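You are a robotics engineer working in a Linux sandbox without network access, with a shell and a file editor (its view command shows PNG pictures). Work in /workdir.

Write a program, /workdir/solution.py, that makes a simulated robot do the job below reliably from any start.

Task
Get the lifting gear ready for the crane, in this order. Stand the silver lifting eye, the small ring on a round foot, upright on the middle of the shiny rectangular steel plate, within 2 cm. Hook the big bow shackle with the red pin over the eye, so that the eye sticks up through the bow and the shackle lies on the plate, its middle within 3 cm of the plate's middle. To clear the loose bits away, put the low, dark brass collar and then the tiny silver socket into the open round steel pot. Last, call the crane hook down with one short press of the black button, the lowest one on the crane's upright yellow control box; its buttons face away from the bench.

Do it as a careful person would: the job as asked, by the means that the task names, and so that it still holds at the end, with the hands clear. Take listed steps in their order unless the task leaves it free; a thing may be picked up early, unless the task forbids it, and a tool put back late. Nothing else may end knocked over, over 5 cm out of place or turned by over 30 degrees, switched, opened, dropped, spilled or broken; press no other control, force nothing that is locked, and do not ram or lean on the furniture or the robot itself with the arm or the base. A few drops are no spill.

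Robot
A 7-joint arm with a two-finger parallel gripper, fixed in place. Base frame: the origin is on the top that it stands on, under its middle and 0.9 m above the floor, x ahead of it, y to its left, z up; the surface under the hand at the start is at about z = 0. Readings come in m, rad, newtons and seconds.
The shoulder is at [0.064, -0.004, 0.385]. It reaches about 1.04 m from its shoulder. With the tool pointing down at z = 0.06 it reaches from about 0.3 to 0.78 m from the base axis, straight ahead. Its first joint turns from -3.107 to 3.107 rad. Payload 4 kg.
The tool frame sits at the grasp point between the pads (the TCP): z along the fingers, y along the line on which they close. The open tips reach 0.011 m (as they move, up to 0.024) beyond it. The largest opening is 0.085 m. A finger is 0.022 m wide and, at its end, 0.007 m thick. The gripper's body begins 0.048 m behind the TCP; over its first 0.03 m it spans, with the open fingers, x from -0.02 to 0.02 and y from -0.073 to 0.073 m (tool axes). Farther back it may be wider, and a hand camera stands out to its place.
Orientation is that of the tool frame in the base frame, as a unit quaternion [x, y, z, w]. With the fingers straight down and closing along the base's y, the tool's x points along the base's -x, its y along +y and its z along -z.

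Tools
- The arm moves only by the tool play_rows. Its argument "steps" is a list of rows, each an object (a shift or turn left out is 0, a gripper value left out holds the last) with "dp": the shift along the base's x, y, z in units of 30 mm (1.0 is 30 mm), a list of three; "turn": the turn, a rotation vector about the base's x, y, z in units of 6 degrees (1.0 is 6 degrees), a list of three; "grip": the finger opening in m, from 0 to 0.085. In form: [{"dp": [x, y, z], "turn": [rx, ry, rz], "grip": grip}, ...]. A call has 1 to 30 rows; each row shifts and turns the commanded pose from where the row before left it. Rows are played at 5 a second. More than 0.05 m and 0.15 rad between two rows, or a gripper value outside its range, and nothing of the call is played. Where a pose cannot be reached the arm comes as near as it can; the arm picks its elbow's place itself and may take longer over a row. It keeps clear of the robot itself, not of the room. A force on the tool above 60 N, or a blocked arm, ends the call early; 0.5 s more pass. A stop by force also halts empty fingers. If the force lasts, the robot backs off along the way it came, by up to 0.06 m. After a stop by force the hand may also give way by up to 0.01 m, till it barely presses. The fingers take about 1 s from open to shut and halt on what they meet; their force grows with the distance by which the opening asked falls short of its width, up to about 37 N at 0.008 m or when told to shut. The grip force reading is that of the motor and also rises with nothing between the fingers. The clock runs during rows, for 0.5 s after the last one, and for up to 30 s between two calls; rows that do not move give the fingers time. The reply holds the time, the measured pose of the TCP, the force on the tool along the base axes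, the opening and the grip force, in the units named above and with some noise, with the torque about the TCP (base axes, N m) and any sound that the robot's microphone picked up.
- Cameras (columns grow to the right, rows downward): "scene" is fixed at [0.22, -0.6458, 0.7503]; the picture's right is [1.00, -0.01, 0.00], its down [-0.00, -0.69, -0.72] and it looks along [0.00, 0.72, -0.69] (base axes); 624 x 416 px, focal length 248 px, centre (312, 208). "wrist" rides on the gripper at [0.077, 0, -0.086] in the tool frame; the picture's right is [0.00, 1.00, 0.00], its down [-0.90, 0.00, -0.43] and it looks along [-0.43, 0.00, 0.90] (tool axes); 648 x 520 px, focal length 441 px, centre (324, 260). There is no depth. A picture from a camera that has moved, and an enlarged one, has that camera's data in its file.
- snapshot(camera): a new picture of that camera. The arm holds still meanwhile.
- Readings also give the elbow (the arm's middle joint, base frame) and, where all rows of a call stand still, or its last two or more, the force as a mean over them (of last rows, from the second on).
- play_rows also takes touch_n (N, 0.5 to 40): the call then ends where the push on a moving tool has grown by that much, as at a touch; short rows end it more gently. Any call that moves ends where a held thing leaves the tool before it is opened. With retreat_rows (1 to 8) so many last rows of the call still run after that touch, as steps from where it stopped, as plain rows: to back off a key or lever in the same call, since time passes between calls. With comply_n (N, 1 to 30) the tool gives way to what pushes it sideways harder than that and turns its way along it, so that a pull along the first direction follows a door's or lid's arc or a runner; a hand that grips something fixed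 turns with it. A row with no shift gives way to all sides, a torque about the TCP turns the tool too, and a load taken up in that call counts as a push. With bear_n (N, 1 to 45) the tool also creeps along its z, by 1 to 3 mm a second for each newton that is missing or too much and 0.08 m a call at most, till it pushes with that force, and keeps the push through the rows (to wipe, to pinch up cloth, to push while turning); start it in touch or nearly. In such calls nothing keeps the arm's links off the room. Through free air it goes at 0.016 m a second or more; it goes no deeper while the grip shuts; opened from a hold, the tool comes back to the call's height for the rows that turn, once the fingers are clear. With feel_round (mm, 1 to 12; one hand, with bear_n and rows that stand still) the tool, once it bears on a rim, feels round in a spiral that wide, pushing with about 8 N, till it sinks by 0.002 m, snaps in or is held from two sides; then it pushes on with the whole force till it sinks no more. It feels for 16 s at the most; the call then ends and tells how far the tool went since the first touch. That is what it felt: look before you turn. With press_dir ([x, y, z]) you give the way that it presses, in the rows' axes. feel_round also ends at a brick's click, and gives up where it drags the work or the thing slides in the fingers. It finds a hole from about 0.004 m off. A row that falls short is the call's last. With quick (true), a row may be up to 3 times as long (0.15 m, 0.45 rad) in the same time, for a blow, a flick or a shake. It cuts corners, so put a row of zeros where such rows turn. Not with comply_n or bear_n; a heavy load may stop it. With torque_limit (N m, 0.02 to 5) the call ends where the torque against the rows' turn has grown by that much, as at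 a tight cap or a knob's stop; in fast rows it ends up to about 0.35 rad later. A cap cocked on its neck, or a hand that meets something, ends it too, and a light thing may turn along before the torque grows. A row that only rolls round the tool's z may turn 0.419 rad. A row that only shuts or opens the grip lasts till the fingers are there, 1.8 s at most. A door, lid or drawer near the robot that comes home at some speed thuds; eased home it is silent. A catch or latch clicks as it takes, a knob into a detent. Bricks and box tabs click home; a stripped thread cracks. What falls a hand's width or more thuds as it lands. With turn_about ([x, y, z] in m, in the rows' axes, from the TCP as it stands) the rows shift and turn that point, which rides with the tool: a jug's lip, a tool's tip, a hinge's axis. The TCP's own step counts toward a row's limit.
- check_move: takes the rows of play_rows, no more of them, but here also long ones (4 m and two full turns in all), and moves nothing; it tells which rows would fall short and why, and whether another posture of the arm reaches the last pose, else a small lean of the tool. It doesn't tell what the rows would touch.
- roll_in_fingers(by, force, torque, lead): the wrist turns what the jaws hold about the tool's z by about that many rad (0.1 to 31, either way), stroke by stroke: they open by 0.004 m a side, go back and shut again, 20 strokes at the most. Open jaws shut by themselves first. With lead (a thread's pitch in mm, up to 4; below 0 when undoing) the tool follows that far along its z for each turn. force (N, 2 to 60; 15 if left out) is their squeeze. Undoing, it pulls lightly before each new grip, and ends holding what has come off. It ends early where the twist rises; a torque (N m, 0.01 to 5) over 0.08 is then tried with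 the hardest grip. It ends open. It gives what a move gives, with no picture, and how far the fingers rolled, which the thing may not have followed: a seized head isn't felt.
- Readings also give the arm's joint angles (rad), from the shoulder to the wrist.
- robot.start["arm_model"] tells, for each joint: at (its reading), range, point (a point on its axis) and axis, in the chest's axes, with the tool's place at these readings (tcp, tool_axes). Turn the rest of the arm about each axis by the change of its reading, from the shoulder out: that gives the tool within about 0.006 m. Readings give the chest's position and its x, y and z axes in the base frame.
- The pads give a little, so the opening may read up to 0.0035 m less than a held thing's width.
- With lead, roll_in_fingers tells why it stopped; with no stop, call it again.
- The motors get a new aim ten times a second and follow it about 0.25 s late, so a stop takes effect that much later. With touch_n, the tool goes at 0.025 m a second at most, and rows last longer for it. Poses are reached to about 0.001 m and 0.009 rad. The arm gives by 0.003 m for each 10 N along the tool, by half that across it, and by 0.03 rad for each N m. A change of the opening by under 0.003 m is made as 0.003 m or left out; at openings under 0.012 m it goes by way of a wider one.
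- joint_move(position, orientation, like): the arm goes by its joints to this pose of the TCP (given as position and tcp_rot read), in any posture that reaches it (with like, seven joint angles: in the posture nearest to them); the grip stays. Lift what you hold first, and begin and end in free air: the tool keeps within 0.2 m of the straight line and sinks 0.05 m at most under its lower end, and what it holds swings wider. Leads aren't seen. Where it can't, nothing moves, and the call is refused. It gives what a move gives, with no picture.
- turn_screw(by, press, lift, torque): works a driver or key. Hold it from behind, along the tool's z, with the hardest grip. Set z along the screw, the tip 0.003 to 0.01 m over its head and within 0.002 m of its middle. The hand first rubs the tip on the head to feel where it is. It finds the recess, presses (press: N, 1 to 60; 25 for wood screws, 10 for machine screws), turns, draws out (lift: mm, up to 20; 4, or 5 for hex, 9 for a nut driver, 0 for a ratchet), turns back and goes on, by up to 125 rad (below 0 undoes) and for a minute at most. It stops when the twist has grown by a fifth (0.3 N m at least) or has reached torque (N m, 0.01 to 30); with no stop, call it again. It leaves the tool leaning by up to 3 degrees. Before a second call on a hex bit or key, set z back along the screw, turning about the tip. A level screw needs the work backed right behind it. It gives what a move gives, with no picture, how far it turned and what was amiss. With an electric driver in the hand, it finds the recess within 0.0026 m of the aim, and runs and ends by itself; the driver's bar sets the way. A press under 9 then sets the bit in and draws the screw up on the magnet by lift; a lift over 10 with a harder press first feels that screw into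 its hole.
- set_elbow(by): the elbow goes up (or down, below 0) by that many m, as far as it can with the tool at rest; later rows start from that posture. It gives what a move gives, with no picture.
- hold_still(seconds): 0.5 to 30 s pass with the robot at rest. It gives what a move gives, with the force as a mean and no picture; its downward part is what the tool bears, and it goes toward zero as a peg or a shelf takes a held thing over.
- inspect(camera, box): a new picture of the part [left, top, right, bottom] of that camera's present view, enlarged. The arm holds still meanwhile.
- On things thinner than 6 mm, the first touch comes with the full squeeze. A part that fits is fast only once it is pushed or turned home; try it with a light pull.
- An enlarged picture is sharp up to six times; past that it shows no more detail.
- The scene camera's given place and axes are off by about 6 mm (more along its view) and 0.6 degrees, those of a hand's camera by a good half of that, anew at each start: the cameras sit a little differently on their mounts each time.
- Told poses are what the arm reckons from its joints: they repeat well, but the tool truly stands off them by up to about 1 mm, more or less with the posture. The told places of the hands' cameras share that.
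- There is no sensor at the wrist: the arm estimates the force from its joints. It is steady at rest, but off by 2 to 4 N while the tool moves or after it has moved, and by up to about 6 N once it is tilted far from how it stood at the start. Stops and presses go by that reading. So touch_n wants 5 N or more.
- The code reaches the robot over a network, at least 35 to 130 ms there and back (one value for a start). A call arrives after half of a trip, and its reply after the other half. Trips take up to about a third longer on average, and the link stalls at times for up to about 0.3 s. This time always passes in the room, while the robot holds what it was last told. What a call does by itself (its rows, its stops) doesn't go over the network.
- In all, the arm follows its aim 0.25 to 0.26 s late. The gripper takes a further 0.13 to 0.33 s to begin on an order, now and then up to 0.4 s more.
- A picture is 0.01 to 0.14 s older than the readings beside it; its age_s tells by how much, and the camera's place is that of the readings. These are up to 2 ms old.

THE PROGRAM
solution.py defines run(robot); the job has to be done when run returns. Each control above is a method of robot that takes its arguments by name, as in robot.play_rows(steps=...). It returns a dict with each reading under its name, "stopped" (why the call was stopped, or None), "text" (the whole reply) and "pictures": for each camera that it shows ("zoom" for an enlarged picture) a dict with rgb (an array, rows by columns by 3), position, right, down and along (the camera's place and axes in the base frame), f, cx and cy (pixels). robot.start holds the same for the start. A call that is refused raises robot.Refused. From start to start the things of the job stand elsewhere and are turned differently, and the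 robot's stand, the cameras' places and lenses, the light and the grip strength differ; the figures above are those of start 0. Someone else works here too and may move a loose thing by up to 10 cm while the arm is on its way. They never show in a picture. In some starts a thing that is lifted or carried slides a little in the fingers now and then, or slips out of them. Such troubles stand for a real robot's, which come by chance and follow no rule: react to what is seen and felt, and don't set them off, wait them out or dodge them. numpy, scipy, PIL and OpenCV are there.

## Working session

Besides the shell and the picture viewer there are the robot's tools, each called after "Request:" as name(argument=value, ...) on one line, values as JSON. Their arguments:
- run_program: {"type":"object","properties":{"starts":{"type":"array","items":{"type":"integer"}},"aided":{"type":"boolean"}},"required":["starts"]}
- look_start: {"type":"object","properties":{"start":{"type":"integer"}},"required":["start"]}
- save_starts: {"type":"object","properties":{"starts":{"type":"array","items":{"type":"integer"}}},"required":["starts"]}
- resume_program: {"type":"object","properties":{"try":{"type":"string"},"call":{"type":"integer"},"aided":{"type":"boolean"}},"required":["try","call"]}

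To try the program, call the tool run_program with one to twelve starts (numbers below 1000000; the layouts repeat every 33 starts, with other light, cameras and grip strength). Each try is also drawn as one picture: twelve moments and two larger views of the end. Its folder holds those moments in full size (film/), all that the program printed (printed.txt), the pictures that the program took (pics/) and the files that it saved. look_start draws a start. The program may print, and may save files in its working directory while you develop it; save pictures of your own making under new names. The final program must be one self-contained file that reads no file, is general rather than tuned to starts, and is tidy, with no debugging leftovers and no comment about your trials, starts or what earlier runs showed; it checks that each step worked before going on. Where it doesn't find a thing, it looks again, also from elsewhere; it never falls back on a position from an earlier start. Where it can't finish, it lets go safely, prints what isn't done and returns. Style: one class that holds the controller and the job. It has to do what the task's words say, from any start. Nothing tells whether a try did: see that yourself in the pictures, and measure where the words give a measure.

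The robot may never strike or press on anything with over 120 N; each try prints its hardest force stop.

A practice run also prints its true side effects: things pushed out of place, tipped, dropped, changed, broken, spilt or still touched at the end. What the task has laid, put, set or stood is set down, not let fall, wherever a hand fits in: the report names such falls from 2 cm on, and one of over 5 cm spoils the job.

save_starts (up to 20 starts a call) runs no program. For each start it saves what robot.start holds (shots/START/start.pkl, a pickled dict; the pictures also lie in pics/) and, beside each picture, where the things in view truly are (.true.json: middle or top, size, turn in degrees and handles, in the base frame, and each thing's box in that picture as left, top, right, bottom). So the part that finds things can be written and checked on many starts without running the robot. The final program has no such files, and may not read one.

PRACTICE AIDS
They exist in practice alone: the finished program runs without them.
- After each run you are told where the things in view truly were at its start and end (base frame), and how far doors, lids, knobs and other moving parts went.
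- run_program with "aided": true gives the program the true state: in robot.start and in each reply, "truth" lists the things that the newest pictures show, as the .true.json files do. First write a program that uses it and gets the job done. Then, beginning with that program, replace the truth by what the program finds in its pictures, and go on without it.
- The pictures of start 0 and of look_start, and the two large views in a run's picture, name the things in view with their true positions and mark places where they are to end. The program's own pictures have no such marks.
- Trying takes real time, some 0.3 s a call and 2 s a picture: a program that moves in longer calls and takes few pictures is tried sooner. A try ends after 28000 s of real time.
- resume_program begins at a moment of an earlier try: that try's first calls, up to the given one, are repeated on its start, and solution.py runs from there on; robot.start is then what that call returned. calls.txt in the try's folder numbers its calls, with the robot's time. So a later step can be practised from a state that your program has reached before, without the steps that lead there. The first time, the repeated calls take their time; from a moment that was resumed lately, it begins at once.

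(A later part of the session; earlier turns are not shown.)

```bash
cd /workdir && cat build.sh && ./build.sh final && wc -l solution.py && awk 'length>120' solution.py | wc -l && python -m pyflakes solution.py 2>&1 | head; ls
```

```text
#!/bin/bash
# build.sh [final]
cd /workdir/dev
if [ "$1" = final ]; then tail=p5_entry.py; else tail=wrap.py; fi
cat p1_geometry.py p2_models.py p2_vision.py p3_job.py p4_steps.py > ../core.py
cat ../core.py $tail > ../solution.py
cd .. && python -c "import ast;ast.parse(open('solution.py').read())" && wc -l solution.py
1662 solution.py
1662 solution.py
0
python3.13: No module named pyflakes
an.py
bor.py
boxopt.py
boxtruth.py
build.sh
calib.pkl
calib.py
calib_pad.pkl
calls.py
core.py
data.py
dev
dev_old
disc.py
droop.py
ed.py
evalset.py
exlib.py
eyetrack.py
f9.py
f9b.py
fin.py
fin2.py
fm.py
fp.py
fuzz.py
hem.py
hem2.py
ikfit.py
kin.py
leaks.py
lk.py
m2.py
m3.py
meas.py
meshopt.py
mkset.py
mont.py
notes.txt
o1.txt
o2.txt
off.py
owns.py
pics
pm.py
pots.pkl
r1.pkl
r2.pkl
reconf.py
reload.py
rl.py
runs
scores.py
set.pkl
shots
showlog.py
socs.py
solution.py
start0
strict.py
swept.py
t1.py
t2.py
t3.py
t4.py
t5.py
t6.py
t7.py
t8.py
t9.py
top.py
truth.py
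view
views.py
vis.py
```

```bash
cd /workdir && mkdir -p dev_old/final2 && cp dev/*.py dev_old/final2/ && sed -n 1,520p solution.py
```

```text
"""Gets the lifting gear ready for the crane.

Things are found by fitting their outlines to camera pictures. Every hand pose and every
way between two poses is chosen for reach and for clearance from what has been seen.
Poses are 4 x 4 matrices in the base frame; lengths are in metres, angles in radians.
"""
from contextlib import suppress
from types import SimpleNamespace

import cv2
import numpy as np
from scipy.spatial.transform import Rotation

UP = np.array([0.0, 0.0, 1.0])
RANDOM = np.random.default_rng(0)
ROUNDS, PATIENCE = 40, 6

# The arm and the hand.
SHOULDER = np.array([0.06, 0.0, 0.385])
WRIST_TO_TCP = 0.3095
WRIST_SPAN = (0.247, 0.715)
EASY_ANGLES = np.array([2.6, 1.7, 1.6, 2.6, 1.1, 1.75, 2.6])
ARM_RADIUS = 0.06
CAMERA_PLACE = np.array([0.077, 0.0, -0.086])
CAMERA_AXES = np.array([[0.0, 1.0, 0.0], [-0.9025, 0.0, -0.4307], [-0.4307, 0.0, 0.9025]]).T
OPEN = 0.085
CARRY_HEIGHT = 0.04
POLAR_WEIGHTS = np.array([0.5, 1, 1, 0.12, 0.25, 0.25])
TUCKED = ([0.2, 0.12, -1, -0.2, -0.3], [0.4, 0.3, 1, 0.2, 0.3])
POLAR_SCATTER = np.array([0.35, 0.18, 0.12, 0.6, 0.45, 0.45])
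ROW_SHIFT, ROW_TURN, ROWS_PER_CALL = 0.03, np.radians(6), 30


# ---------------------------------------------------------------- poses

def level(angle):
    """Level unit vectors that point at the given angles."""
    angle = np.asarray(angle, float)
    return np.stack([np.cos(angle), np.sin(angle), np.zeros_like(angle)], -1)


def bearing(vector):
    return np.arctan2(vector[..., 1], vector[..., 0])


def wrapped(angle, period=2 * np.pi):
    return (angle + period / 2) % period - period / 2


def length(vector):
    return np.sqrt(np.einsum('...i,...i', vector, vector))


def unit(vector):
    return vector / np.maximum(length(vector), 1e-9)[..., None]


def rotation(vector):
    vector = np.array(vector, float)
    return Rotation.from_rotvec(vector.reshape(-1, 3)).as_matrix().reshape(vector.shape + (3,))


def pose(place, axes=np.eye(3)):
    place = np.asarray(place, float)
    result = np.zeros(np.broadcast_shapes(place.shape[:-1], axes.shape[:-2]) + (4, 4))
    result[..., :3, :3], result[..., :3, 3], result[..., 3, 3] = axes, place, 1
    return result


def upright(place, yaw):
    return pose(place, rotation(np.asarray(yaw, float)[..., None] * UP))


def place_of(frame):
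    return frame[..., :3, 3]


def yaw_of(frame):
    return bearing(frame[..., :3, 0])


def carried(frame, points):
    """Points given in a frame, or in each of many frames, in the base frame."""
    points = np.asarray(points, float)
    if points.ndim == 1:
        return frame[..., :3, :3] @ points + place_of(frame)
    return points @ np.swapaxes(frame[..., :3, :3], -1, -2) + frame[..., None, :3, 3]


def shifted(frame, by):
    return pose(place_of(frame) + by, frame[..., :3, :3])


def about(point, turn):
    """The motion that turns by a rotation vector about a point."""
    return pose(point, rotation(turn)) @ pose(-np.asarray(point))


def slid(frame, changes):
    """The motions that shift a frame along x and y and turn it about its own upright, one for each change."""
    return shifted(about(place_of(frame), changes[:, 2:] * UP), changes * [1, 1, 0])


def angle_between(first, second):
    return Rotation.from_matrix(first[:3, :3] @ second[:3, :3].T).magnitude()


def gap(first, second):
    """Level distance between two frames."""
    return length(place_of(first)[:2] - place_of(second)[:2])


def hand_axes(side, pitch, roll):
    """The camera stands out toward side; the fingers lean by pitch that way, by roll to its left."""
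    ahead, left = level(side), level(side + np.pi / 2)
    lean = np.asarray(pitch)[..., None] * ahead + np.asarray(roll)[..., None] * left
    return rotation(np.cross(lean, UP)) @ np.stack([ahead, -left, np.zeros_like(ahead) - UP], -1)


def to_polar(hands):
    """Azimuth, radius, height, twist, outward lean and sideways lean of hand poses."""
    out, fingers = place_of(hands) - SHOULDER * [1, 1, 0], hands[..., :3, 2]
    azimuth = bearing(out)
    lean = unit(fingers * [1, 1, 0]) * np.arccos(np.clip(-fingers[..., 2:], -1, 1))
    side = yaw_of(rotation(-np.cross(lean, UP)) @ hands[..., :3, :3])
    return np.stack([azimuth, length(out[..., :2]), out[..., 2], wrapped(side - azimuth),
                     (lean * level(azimuth)).sum(-1), (lean * level(azimuth + np.pi / 2)).sum(-1)], -1)


def from_polar(polar):
    azimuth, radius, height, twist, outward, sideways = np.moveaxis(polar, -1, 0)
    place = SHOULDER * [1, 1, 0] + level(azimuth) * radius[..., None] + UP * height[..., None]
    cos, sin = np.cos(twist), np.sin(twist)
    return pose(place, hand_axes(azimuth + twist, outward * cos + sideways * sin,
                                 sideways * cos - outward * sin))


def between(starts, ends, count):
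    """Hand poses at even steps from each start (left out) to its end, both given in polar form."""
    share = np.linspace(0, 1, count + 1)[1:, None]
    return from_polar(starts[..., None, :] + share * (ends - starts)[..., None, :])


def straight(start, *goals, step=0.02):
    """The start, and poses at short steps along straight lines from it to each goal in turn."""
    hands = [start]
    for goal in goals:
        start = hands[-1]
        shift = place_of(goal) - place_of(start)
        turn = Rotation.from_matrix(goal[:3, :3] @ start[:3, :3].T).as_rotvec()
        share = np.linspace(0, 1, int(max(length(shift) / step, length(turn) / 0.08)) + 2)[1:, None]
        hands.extend(pose(place_of(start) + share * shift, rotation(share * turn) @ start[:3, :3]))
    return np.array(hands)


def search(cost, low, high, count=250, rounds=10):
    """Minimises a cost over a box of parameters by sampling ever closer around the best ones."""
    low, high = np.array(low, float), np.array(high, float)
    pool = np.vstack([(low + high) / 2, RANDOM.uniform(low, high, (3 * count, len(low)))])
    values = cost(pool)
    for step in range(rounds):
        best = np.argsort(values)[:max(3, int(count * 0.12 * 0.75 ** step))]
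        spread = (high - low) * 0.12 * 0.7 ** step
        fresh = pool[RANDOM.choice(best, count)] + RANDOM.normal(size=(count, len(low))) * spread
        fresh = np.clip(fresh, low, high)
        pool, values = np.vstack([pool[best], fresh]), np.hstack([values[best], cost(fresh)])
    return pool[np.argmin(values)]


# ---------------------------------------------------------------- the robot's body

def tip_depth(opening):
    """How far the finger tips reach beyond the TCP."""
    return np.interp(opening, [0, 0.034, 0.06, 0.076, OPEN], [0.024, 0.023, 0.019, 0.0145, 0.011])


def hand_balls(opening):
    """Balls (x, y, z, radius) that fill the hand, in the tool frame."""
    pad, tip = opening * 500, tip_depth(opening) * 1000
    joint = np.array([9, pad + 25, tip - 50, 6])
    knuckle = np.array([7, 60, -63 - 22 * opening / OPEN, 8])
    finger = [(7, pad + 4, tip - 4, 4), (6, pad + 7, tip - 13, 6), (6, pad + 7, tip - 28, 6),
              (10, pad + 10, tip - 43, 8)]
    finger += [joint + share * (knuckle - joint) for share in (0, 0.2, 0.45, 1)]
    fingers = [np.array(finger) * [x, y, 1, 1] for x in (-1, 1) for y in (-1, 1)]
    body = [(0, -15, -68, 21), (0, 15, -68, 21), (0, 0, -110, 40), (0, 0, -160, 48), (0, 0, -210, 47),
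            (0, 0, -260, 47), (0, 0, -310, 55), (83, 0, -99, 22), (52, 0, -118, 14), (-40, 0, -100, 22),
            (52, -25, -165, 24), (52, 25, -165, 24)]
    return np.vstack(fingers + [body]) / 1000


def arm_at(model, angles):
    """For each set of joint angles: the joints' places, their axes and the hand's pose."""
    frame, places, axes = pose(np.zeros((len(angles), 3)) + model.chest), [], []
    for point, axis, change in zip(model.points, model.axes, (angles - model.angles).T):
        places.append(carried(frame, point))
        axes.append(frame[:, :3, :3] @ axis)
        frame = frame @ about(point, change[:, None] * axis)
    return np.stack(places, 1), np.stack(axes, 1), frame @ model.hand


def least_change(effect, error, ease):
    """The least turn of the joints that makes up for an error of the hand; ease is how readily each one turns."""
    eased = effect * ease[..., None]
    return (eased @ np.linalg.solve(np.swapaxes(effect, 1, 2) @ eased + 2e-5 * np.eye(6), error[..., None]))[..., 0]


def postures(model, angles, hands):
    """The joint angles and places that the arm passes through when it follows each row of poses.

    A joint that comes to the end of its range stays there, as long as the others can take over.
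    """
    all_angles, all_places = [], []
    places, axes, hand = arm_at(model, angles)
    for goal in np.moveaxis(hands, 1, 0):
        effect = np.concatenate([np.cross(axes, place_of(hand)[:, None] - places), axes], -1)
        turn = np.cross(hand[:, :3, :3], goal[:, :3, :3], axis=1).sum(-1) / 2
        error = np.concatenate([place_of(goal) - place_of(hand), turn], -1)
        wanted = angles + least_change(effect, error, np.ones(7))
        allowed = np.clip(wanted, *model.limits)
        rest = np.einsum('njk,nj->nk', effect, wanted - allowed)
        change = allowed - angles + least_change(effect, rest, np.where(allowed == wanted, 1, 0.005))
        angles = angles + np.clip(change, -0.7, 0.7)
        places, axes, hand = arm_at(model, angles)
        all_angles.append(angles)
        all_places.append(places)
    return np.stack(all_angles, 1), np.stack(all_places, 1)


def block(frame, xs, ys, zs, rounding=0.0):
    """An upright obstacle with rounded corners, as a function that gives the distance from it."""
    middle = carried(frame, [np.mean(xs), np.mean(ys), np.mean(zs)])
    half = np.array([np.ptp(xs), np.ptp(ys), np.ptp(zs)]) / 2 - [rounding, rounding, 0]

    def distance(points):
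        local = abs((points - middle) @ frame[:3, :3]) - half
        return joined(joined(local[..., 0], local[..., 1]) - rounding, local[..., 2])

    return distance


def joined(first, second):
    """Signed distance from a body, given those from it in two directions at right angles."""
    outside = np.sqrt(np.maximum(first, 0) ** 2 + np.maximum(second, 0) ** 2)
    return outside + np.minimum(np.maximum(first, second), 0)


# ---------------------------------------------------------------- shapes

def skin(rings):
    """Triangles, in metres, that join successive closed rings of points given in millimetres."""
    rings = np.array(rings, float) / 1000
    lower, upper = rings[:-1], rings[1:]
    lower_next, upper_next = np.roll(lower, -1, 1), np.roll(upper, -1, 1)
    triangles = np.concatenate([np.stack([lower, lower_next, upper_next], -2),
                                np.stack([lower, upper_next, upper], -2)]).reshape(-1, 3, 3)
    return triangles[length(face_normals(triangles)) > 0.5]


def face_normals(mesh):
    normals = np.cross(mesh[:, 1] - mesh[:, 0], mesh[:, 2] - mesh[:, 0])
    return unit(normals * 1e6)


def turned(profile, frame=np.eye(4), sides=24):
    """A body of revolution about a frame's z, from its profile of (radius, height)."""
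    circle = level(np.arange(sides) * 2 * np.pi / sides)
    return carried(frame, skin([radius * circle + height * UP for radius, height in profile]))


def bar(path, radius, sides):
    """A many-sided bar bent along a level path of (x, y)."""
    path = np.column_stack([path, np.zeros(len(path))])
    left = np.cross(UP, unit(np.gradient(path, axis=0)))
    angles = np.arange(sides)[:, None] * 2 * np.pi / sides
    return skin([middle + radius * (np.cos(angles) * side + np.sin(angles) * UP) for middle, side in zip(path, left)])


def slab(xs, ys, zs):
    corners = np.array([(xs[0], ys[0], 0), (xs[1], ys[0], 0), (xs[1], ys[1], 0), (xs[0], ys[1], 0)])
    middle = np.zeros((4, 3)) + corners.mean(0)
    return skin([middle + zs[0] * UP, corners + zs[0] * UP, corners + zs[1] * UP, middle + zs[1] * UP])


def on_edge(place, angle=np.pi / 2):
    """A frame tipped about its x, so that its z points toward -y."""
    return pose(place, rotation([angle, 0, 0]))


def shackle_mesh():
    half = [(-52, 24), (-30, 25), (-10, 28), (6, 32.3), (20, 36), (32, 32.8), (41, 24), (49, 12)]
    bow = bar([(x, -y) for x, y in half] + [(52.3, 0)] + half[::-1], 11, 8)
    across = on_edge([-0.062, 0, 0])
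    ears = [turned([(0, y - 9.3), (16.3, y - 9.3), (16.3, y + 9.3), (0, y + 9.3)], across, 16) for y in (-23, 23)]
    pin = turned([(9, -15), (9, 15)], across, 16)
    return carried(pose([0, 0, 0.0125], rotation([0, 0.06, 0])), np.concatenate([bow, pin] + ears))


def eye_mesh():
    ring = bar(20 * level(np.linspace(0, 2.2 * np.pi, 23) + 1.4 * np.pi)[:, :2], 6.5, 8)
    foot = turned([(0, 0), (17.6, 0), (20, 2.4), (20, 10.1), (17.6, 12.5), (0, 12.5)])
    return np.concatenate([foot, carried(on_edge([0, 0, 0.0362]), ring)])


def box_mesh():
    corners = [(28.5, 59), (-28.5, 59), (-28.5, 20), (28.5, 20)]
    profile = [(0, 81), (5, 82.3), (8.7, 86), (10, 91), (10, 362), (8.7, 367), (5, 370.7), (0, 372)]
    rings = [[np.array([*corner, height]) + radius * level((quarter + share) * np.pi / 2)
              for quarter, corner in enumerate(corners) for share in np.linspace(0, 1, 5)]
             for radius, height in profile]
    core, post = slab((-28.5, 28.5), (20, 59), (81, 372)), slab((-16, 16), (69, 90.5), (-40, 300))
    keys = [turned([(12.5, -10), (12.5, 5), (0, 5)], on_edge([0, 0, height]), 16) for height in (0.16, 0.23)]
    stop = turned([(8.5, -10), (8.5, 24), (17, 24), (20.3, 30), (20.3, 34), (17, 40), (0, 40)],
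                  on_edge([0, 0, 0.31]), 16)
    return np.concatenate([skin(rings), core, post, stop] + keys)


def shape(*meshes, step, **traits):
    """A body with its edges cut into pieces; step is the size of the details that it is known by."""
    mesh = np.concatenate(meshes)
    starts, ends = mesh.reshape(-1, 3), np.roll(mesh, -1, 1).reshape(-1, 3)
    _, first, twins = np.unique(np.round((starts + ends) * 1e5 + 0.123), axis=0,
                                return_index=True, return_inverse=True)
    second = np.zeros_like(first)
    second[twins.ravel()] = np.arange(len(starts))
    faces = face_normals(mesh)[np.stack([first, second], 1) // 3]
    folds = (faces[:, 0] * faces[:, 1]).sum(-1)
    spans = (ends - starts)[first]
    pieces = np.ceil(length(spans) / (0.8 * step)).astype(int) * (folds < 0.9999)
    edge = np.repeat(np.arange(len(first)), pieces)
    share = np.concatenate([(np.arange(count) + 0.5) / count for count in pieces if count])
    directions = np.array(np.meshgrid(*[[-1.0, 0.01, 1.0]] * 3)).reshape(3, -1)
    return SimpleNamespace(
        mesh=mesh, points=starts[first][edge] + share[:, None] * spans[edge], spans=spans[edge] / pieces[edge, None],
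        faces=faces[edge], sharp=folds[edge] < 0.72, hull=starts[np.unique((starts @ directions).argmax(0))],
        middle=(starts.min(0) + starts.max(0)) / 2, size=np.ptp(starts, axis=0), step=step, **traits)


def rest(period, *grips, frame=np.eye(4)):
    """A way for a thing to lie: the turn after which it looks the same, and how it is taken then."""
    return SimpleNamespace(period=period, grips=grips, frame=frame)


def rest_of(body, frame):
    return max(body.rests, key=lambda lying: lying.frame[2, :3] @ frame[2, :3])


def toppled(frame):
    return frame[2, 2] < 0.7


def bottom(body, frame):
    return carried(frame, body.hull)[..., 2].min(-1)


def laid(body, frame, floor):
    """The pose in which a body that is let go at this pose comes to rest on a floor."""
    lying = rest_of(body, frame).frame
    base = frame @ np.linalg.inv(lying)
    return upright(place_of(base) * [1, 1, 0] + floor * UP, yaw_of(base)) @ lying


def grip(spot, side, width, depth, spare=26, slack=5, waist=0, twist=0.02, lean=1.0):
    """A way to take a thing, from sizes in millimetres and a side in degrees.

    A spot of that width, give or take slack, goes so far up the pads, with the camera toward side.
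    The fingers come down opened by spare more, and off the spot by waist along x, where there is more room.
    """
    return SimpleNamespace(spot=np.array(spot) / 1000, side=np.radians(side), width=width / 1000, depth=depth / 1000,
                           opening=min((width + spare) / 1000, OPEN), slack=slack / 1000, waist=waist / 1000,
                           twist=twist, lean=lean)


# For each thing, mark is the score that its edges need at a place where it was not expected,
# and looks gives the least and the greatest share that a stuff has in its picture.
THINGS = {
    'plate': shape(slab((-97.5, 97.5), (-67.5, 67.5), (0, 20)), step=0.012, rounding=0.0, mark=0.78,
                   looks={'steel': (0.6, 1)}, rests=[rest(np.pi)]),
    'pot': shape(turned([(0, 0), (38, 0), (46, 63), (49.5, 63), (49.5, 79), (46.5, 79), (46.5, 62), (42, 62),
                         (35.5, 6.5), (0, 6.5)]), step=0.008, rounding=0.049, mark=0.62,
                 looks={'steel': (0.35, 1)}, rests=[rest(0)]),
    'shackle': shape(shackle_mesh(), step=0.008, rounding=0.02, mark=0.68,
                     looks={'steel': (0.5, 1), 'red': (0.025, 0.2)},
                     rests=[rest(2 * np.pi, grip((-26, 0, 16.5), 0, 75, 14.5, waist=-8, lean=0.15))]),
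    'eye': shape(eye_mesh(), step=0.004, rounding=0.019, mark=0.56, looks={'steel': (0.5, 1)}, rests=[
        rest(np.pi, *[grip((0, 0, 50), side, 13, 21.5, lean=0.7) for side in (0, 180)]),
        rest(2 * np.pi, *[grip((0, -5, 13), side, 52, 10, spare=18, twist=0.4) for side in (90, -90)],
             frame=on_edge([0, 0.03, 0.022], 1.815)),
        rest(2 * np.pi, *[grip((0, -6, 25), side, 13, 6) for side in (90, -90)],
             frame=on_edge([0, 0.03, 0.025]) @ upright([0, 0, 0], np.pi / 2))]),
    'collar': shape(turned([(8, 0), (18, 0), (18, 20), (8, 20), (8, 0)]), step=0.004, rounding=0.017, mark=0.62,
                    looks={'steel': (0, 0.4), 'red': (0, 0.1)}, rests=[
        rest(0, grip((0, 0, 15), 0, 34, 4, twist=4)),
        rest(np.pi, *[grip((0, 0, 29), side, 20, 8, twist=0.25, slack=7) for side in (0, 180)],
             *[grip((0, 0, 18), side, 35, 6, spare=13) for side in (90, -90)], frame=on_edge([0, 0.01, 0.018]))]),
    'socket': shape(turned([(0, 0), (8.7, 0), (9.3, 28), (7, 28), (7, 15), (0, 15)]), step=0.0025,
                    rounding=0.009, mark=0.56, looks={'steel': (0.15, 1), 'red': (0, 0.1)}, rests=[
        rest(0, grip((0, 0, 23), 0, 18, 5, twist=4)),
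        rest(2 * np.pi, *[grip((0, 0, 9), side, 18, 6, twist=0.35, slack=9) for side in (90, -90)],
             *[grip((0, 0, 9), side, 28, 6, spare=16, slack=11) for side in (0, 180)],
             frame=on_edge([0, 0.014, 0.009]))]),
}
PLATE_TOP, POT_FLOOR = 0.02, 0.0065
POT_WALL = (POT_FLOOR, 0.062, 0.066, 0.079), (0.0355, 0.042, 0.0465, 0.0465)
EYE_IN_BOW = np.array([0.013, 0.0, 0.0])
SHACKLE_PIVOT = np.array([0.011, 0.0, 0.004])
SHACKLE_DROOP = about([-0.026, 0.0, 0.0165], [0, 0.6, 0])

# Makeshift grips: for moving the shackle, a toppled eye or the pot to make room, and for bits that lie awkwardly.
DRAG_PLAY = np.array([0.2, 0.2, 0.8])
DRAG_GRIPS = [grip(spot, side + flip, 28, 8, spare=18, lean=0.8, slack=12) for flip in (0, 180)
              for spot, side in (((48, 0, 10), 90), ((20, 32, 11), 0), ((20, -32, 11), 0),
                                 ((-22, 26, 14), 8), ((-22, -26, 14), -8))]
END_GRIPS = [grip((0, 1.5, 8), side, 64, 6, spare=16, twist=0.2, slack=8) for side in (0, 180)]
RIM_GRIPS = [grip(48 * level(np.radians(angle)) + 79 * UP, angle + side, 4, 13, twist=0.1)
             for angle in range(0, 360, 30) for side in (90, -90)]
LOOSE_GRIPS = {'collar': [grip((0, 0, 20), 0, 30, 8, spare=22, slack=13, twist=4)],
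               'socket': [grip((0, 0, 9), 0, 25, 6, spare=19, slack=12, twist=4)]}

PADS = shape(*[slab((-11, 11), ys, (-26.5, 10.7))
               for ys in ((-49.3, -44.2), (-44.1, -42.5), (42.5, 44.1), (44.2, 49.3))], step=0.0025)

# The robot's stand, in the base frame: extents along x, y and z, and the rounding of the corners.
STAND = [((-0.103, 0.133), (-0.133, 0.228), (0.05, 0.106)), ((-0.07, 0.13), (-0.12, 0.12), (0, 0.1), 0.09),
         ((0.005, 0.115), (-0.055, 0.055), (0, 0.44), 0.055), ((-0.1, -0.02), (0.11, 0.19), (0, 1.5), 0.04)]

# The crane, in the frame of its control box: x along the bench's edge, y onto the bench.
CRANE = {
    'box': ((-0.04, 0.04), (0.008, 0.07), (0.079, 0.375), 0.01),
    'post': ((-0.018, 0.018), (0.06, 0.092), (-0.1, 0.305)),
    'button': ((-0.015, 0.015), (-0.007, 0.01), (0.145, 0.175)),
    'other button': ((-0.017, 0.017), (-0.008, 0.01), (0.213, 0.247)),
    'stop': ((-0.024, 0.024), (-0.043, 0.01), (0.286, 0.334)),
    'cable': ((-0.03, 0.03), (-0.5, 0.05), (0.34, 0.9)),
    'hook': ((-0.25, -0.01), (0.025, 0.105), (0.71, 1.5), 0.035),
}
LOWERED_HOOK = ((-0.25, -0.01), (0.025, 0.105), (0.63, 1.5), 0.035)
BOX = shape(box_mesh(), step=0.008)
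BUTTON, WHITE_BUTTON = np.array([[0.0, -0.005, 0.16], [0.0, -0.005, 0.23]])
BENCH_EDGE = 0.085


# ---------------------------------------------------------------- pictures

EDGE_CONTRAST = 0.025
BENEFIT_OF_DOUBT = 0.1
LEAK_LIMIT = 0.1
LEANS = 0.35 * np.array([(0, 0, 0), (1, 0, 0), (-1, 0, 0), (0, 1, 0), (0, -1, 0), (0, 0, 1), (0, 0, -1)])
HUE_TINT_LIGHT = np.float32([[1, -1 / 2, 1 / 3], [0, 1, 1 / 3], [-1, -1 / 2, 1 / 3]])
CELL = 0.005
CLUTTER_PROBES, CLUTTER_TOPS = (0.003, 0.022, 0.045), np.array([0.02, 0.045, 0.07, 0.27])
GROUND = np.dstack([*np.meshgrid(*[np.arange(-220, 221) * CELL] * 2), np.zeros((441, 441))])


def picture_from(told, correction=np.eye(4)):
    """A picture with its camera; the correction moves that from its told pose to its true one."""
    camera = correction @ pose(told['position'], np.column_stack([told['right'], told['down'], told['along']]))
    logs = np.log(told['rgb'].astype(np.float32) + 12)
    return SimpleNamespace(
        logs=logs, colours=cv2.GaussianBlur(logs, None, 0.7) @ HUE_TINT_LIGHT, place=place_of(camera),
        axes=camera[:3, :3], focus=told['f'], centre=np.array([told['cx'], told['cy']]) - 0.5,
        size=np.array(logs.shape[1::-1]), clear=np.ones(logs.shape[:2], np.uint8), fields={})


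def wood_colour(picture):
    """The colour of the bench: the commonest warm one around the robot."""
    colours = sample(picture.colours, pixels_of(picture, GROUND[::3, ::3]))[length(GROUND[::3, ::3]) < 0.8]
    colours = colours[(abs(colours[:, 0] - 0.5) < 0.45) & (abs(colours[:, 1] - 0.045) < 0.06)]
    return np.median(colours[colours[:, 0] > np.percentile(colours[:, 0], 90) - 0.15], 0)


def stuffs(picture, wood):
    """Masks of what the picture shows, told apart by how their colours differ from the wood's."""
    hue, tint, light = np.moveaxis(picture.colours - wood, -1, 0)
    plain = (abs(tint) < 0.13) & (light > -0.9)
    masks = {'wood': plain & (abs(hue) < 0.27), 'steel': plain & (abs(hue + 0.52) < 0.25), 'dark': light < -0.9,
             'red': tint < -0.22, 'yellow': (hue > 0.5) & (tint > 0.33)}
    return {stuff: np.float32(mask & (picture.clear > 0)) for stuff, mask in masks.items()}


def pixels_of(picture, points):
    seen = (points - picture.place) @ picture.axes
    return picture.centre + picture.focus * seen[..., :2] / np.maximum(seen[..., 2:], 0.01)


def zoom_at(picture, point):
    """Pixels per metre at a point."""
    return picture.focus / max((point - picture.place) @ picture.axes[:, 2], 0.01)


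def sample(image, pixels):
    """An image's values at any array of pixels; 0 outside it."""
    flat = pixels.reshape(-1, 2).astype(np.float32)
    rows = np.vstack([flat, np.zeros((512 - len(flat) % 512, 2), np.float32)]).reshape(-1, 512, 2)
    values = cv2.remap(image, rows, None, cv2.INTER_LINEAR).reshape(-1, *image.shape[2:])
    return values[:len(flat)].reshape(pixels.shape[:-1] + image.shape[2:])


def cover(picture, frame, balls):
    """Marks what lies behind the hull of some balls, given in a frame, as hidden."""
    circle = level(np.arange(8) * np.pi / 4) @ picture.axes.T
    rims = pixels_of(picture, carried(frame, balls[:, :3])[:, None] + balls[:, 3, None, None] * circle)
    cv2.fillConvexPoly(picture.clear, cv2.convexHull(rims.reshape(-1, 2).astype(np.int32)), 0)


def silhouette(picture, body, frame, border=0.0):
    mask = np.zeros_like(picture.clear)
    for triangle in np.int32(pixels_of(picture, carried(frame, body.mesh)) * 8):
        cv2.fillConvexPoly(mask, triangle, 1, shift=3)
    return cv2.distanceTransform(1 - mask, cv2.DIST_L2, 3) <= border * zoom_at(picture, place_of(frame))


def share_in_view(picture, body, frame):
    return sample(picture.clear, pixels_of(picture, carried(frame, body.hull))).mean()


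def looks_right(picture, wood, body, frame):
    """Whether the picture has the body's colours where the body would be."""
    inside, masks = silhouette(picture, body, frame) & (picture.clear > 0), stuffs(picture, wood)
    return inside.any() and all(low <= masks[stuff][inside].mean() <= high for stuff, (low, high) in body.looks.items())
```

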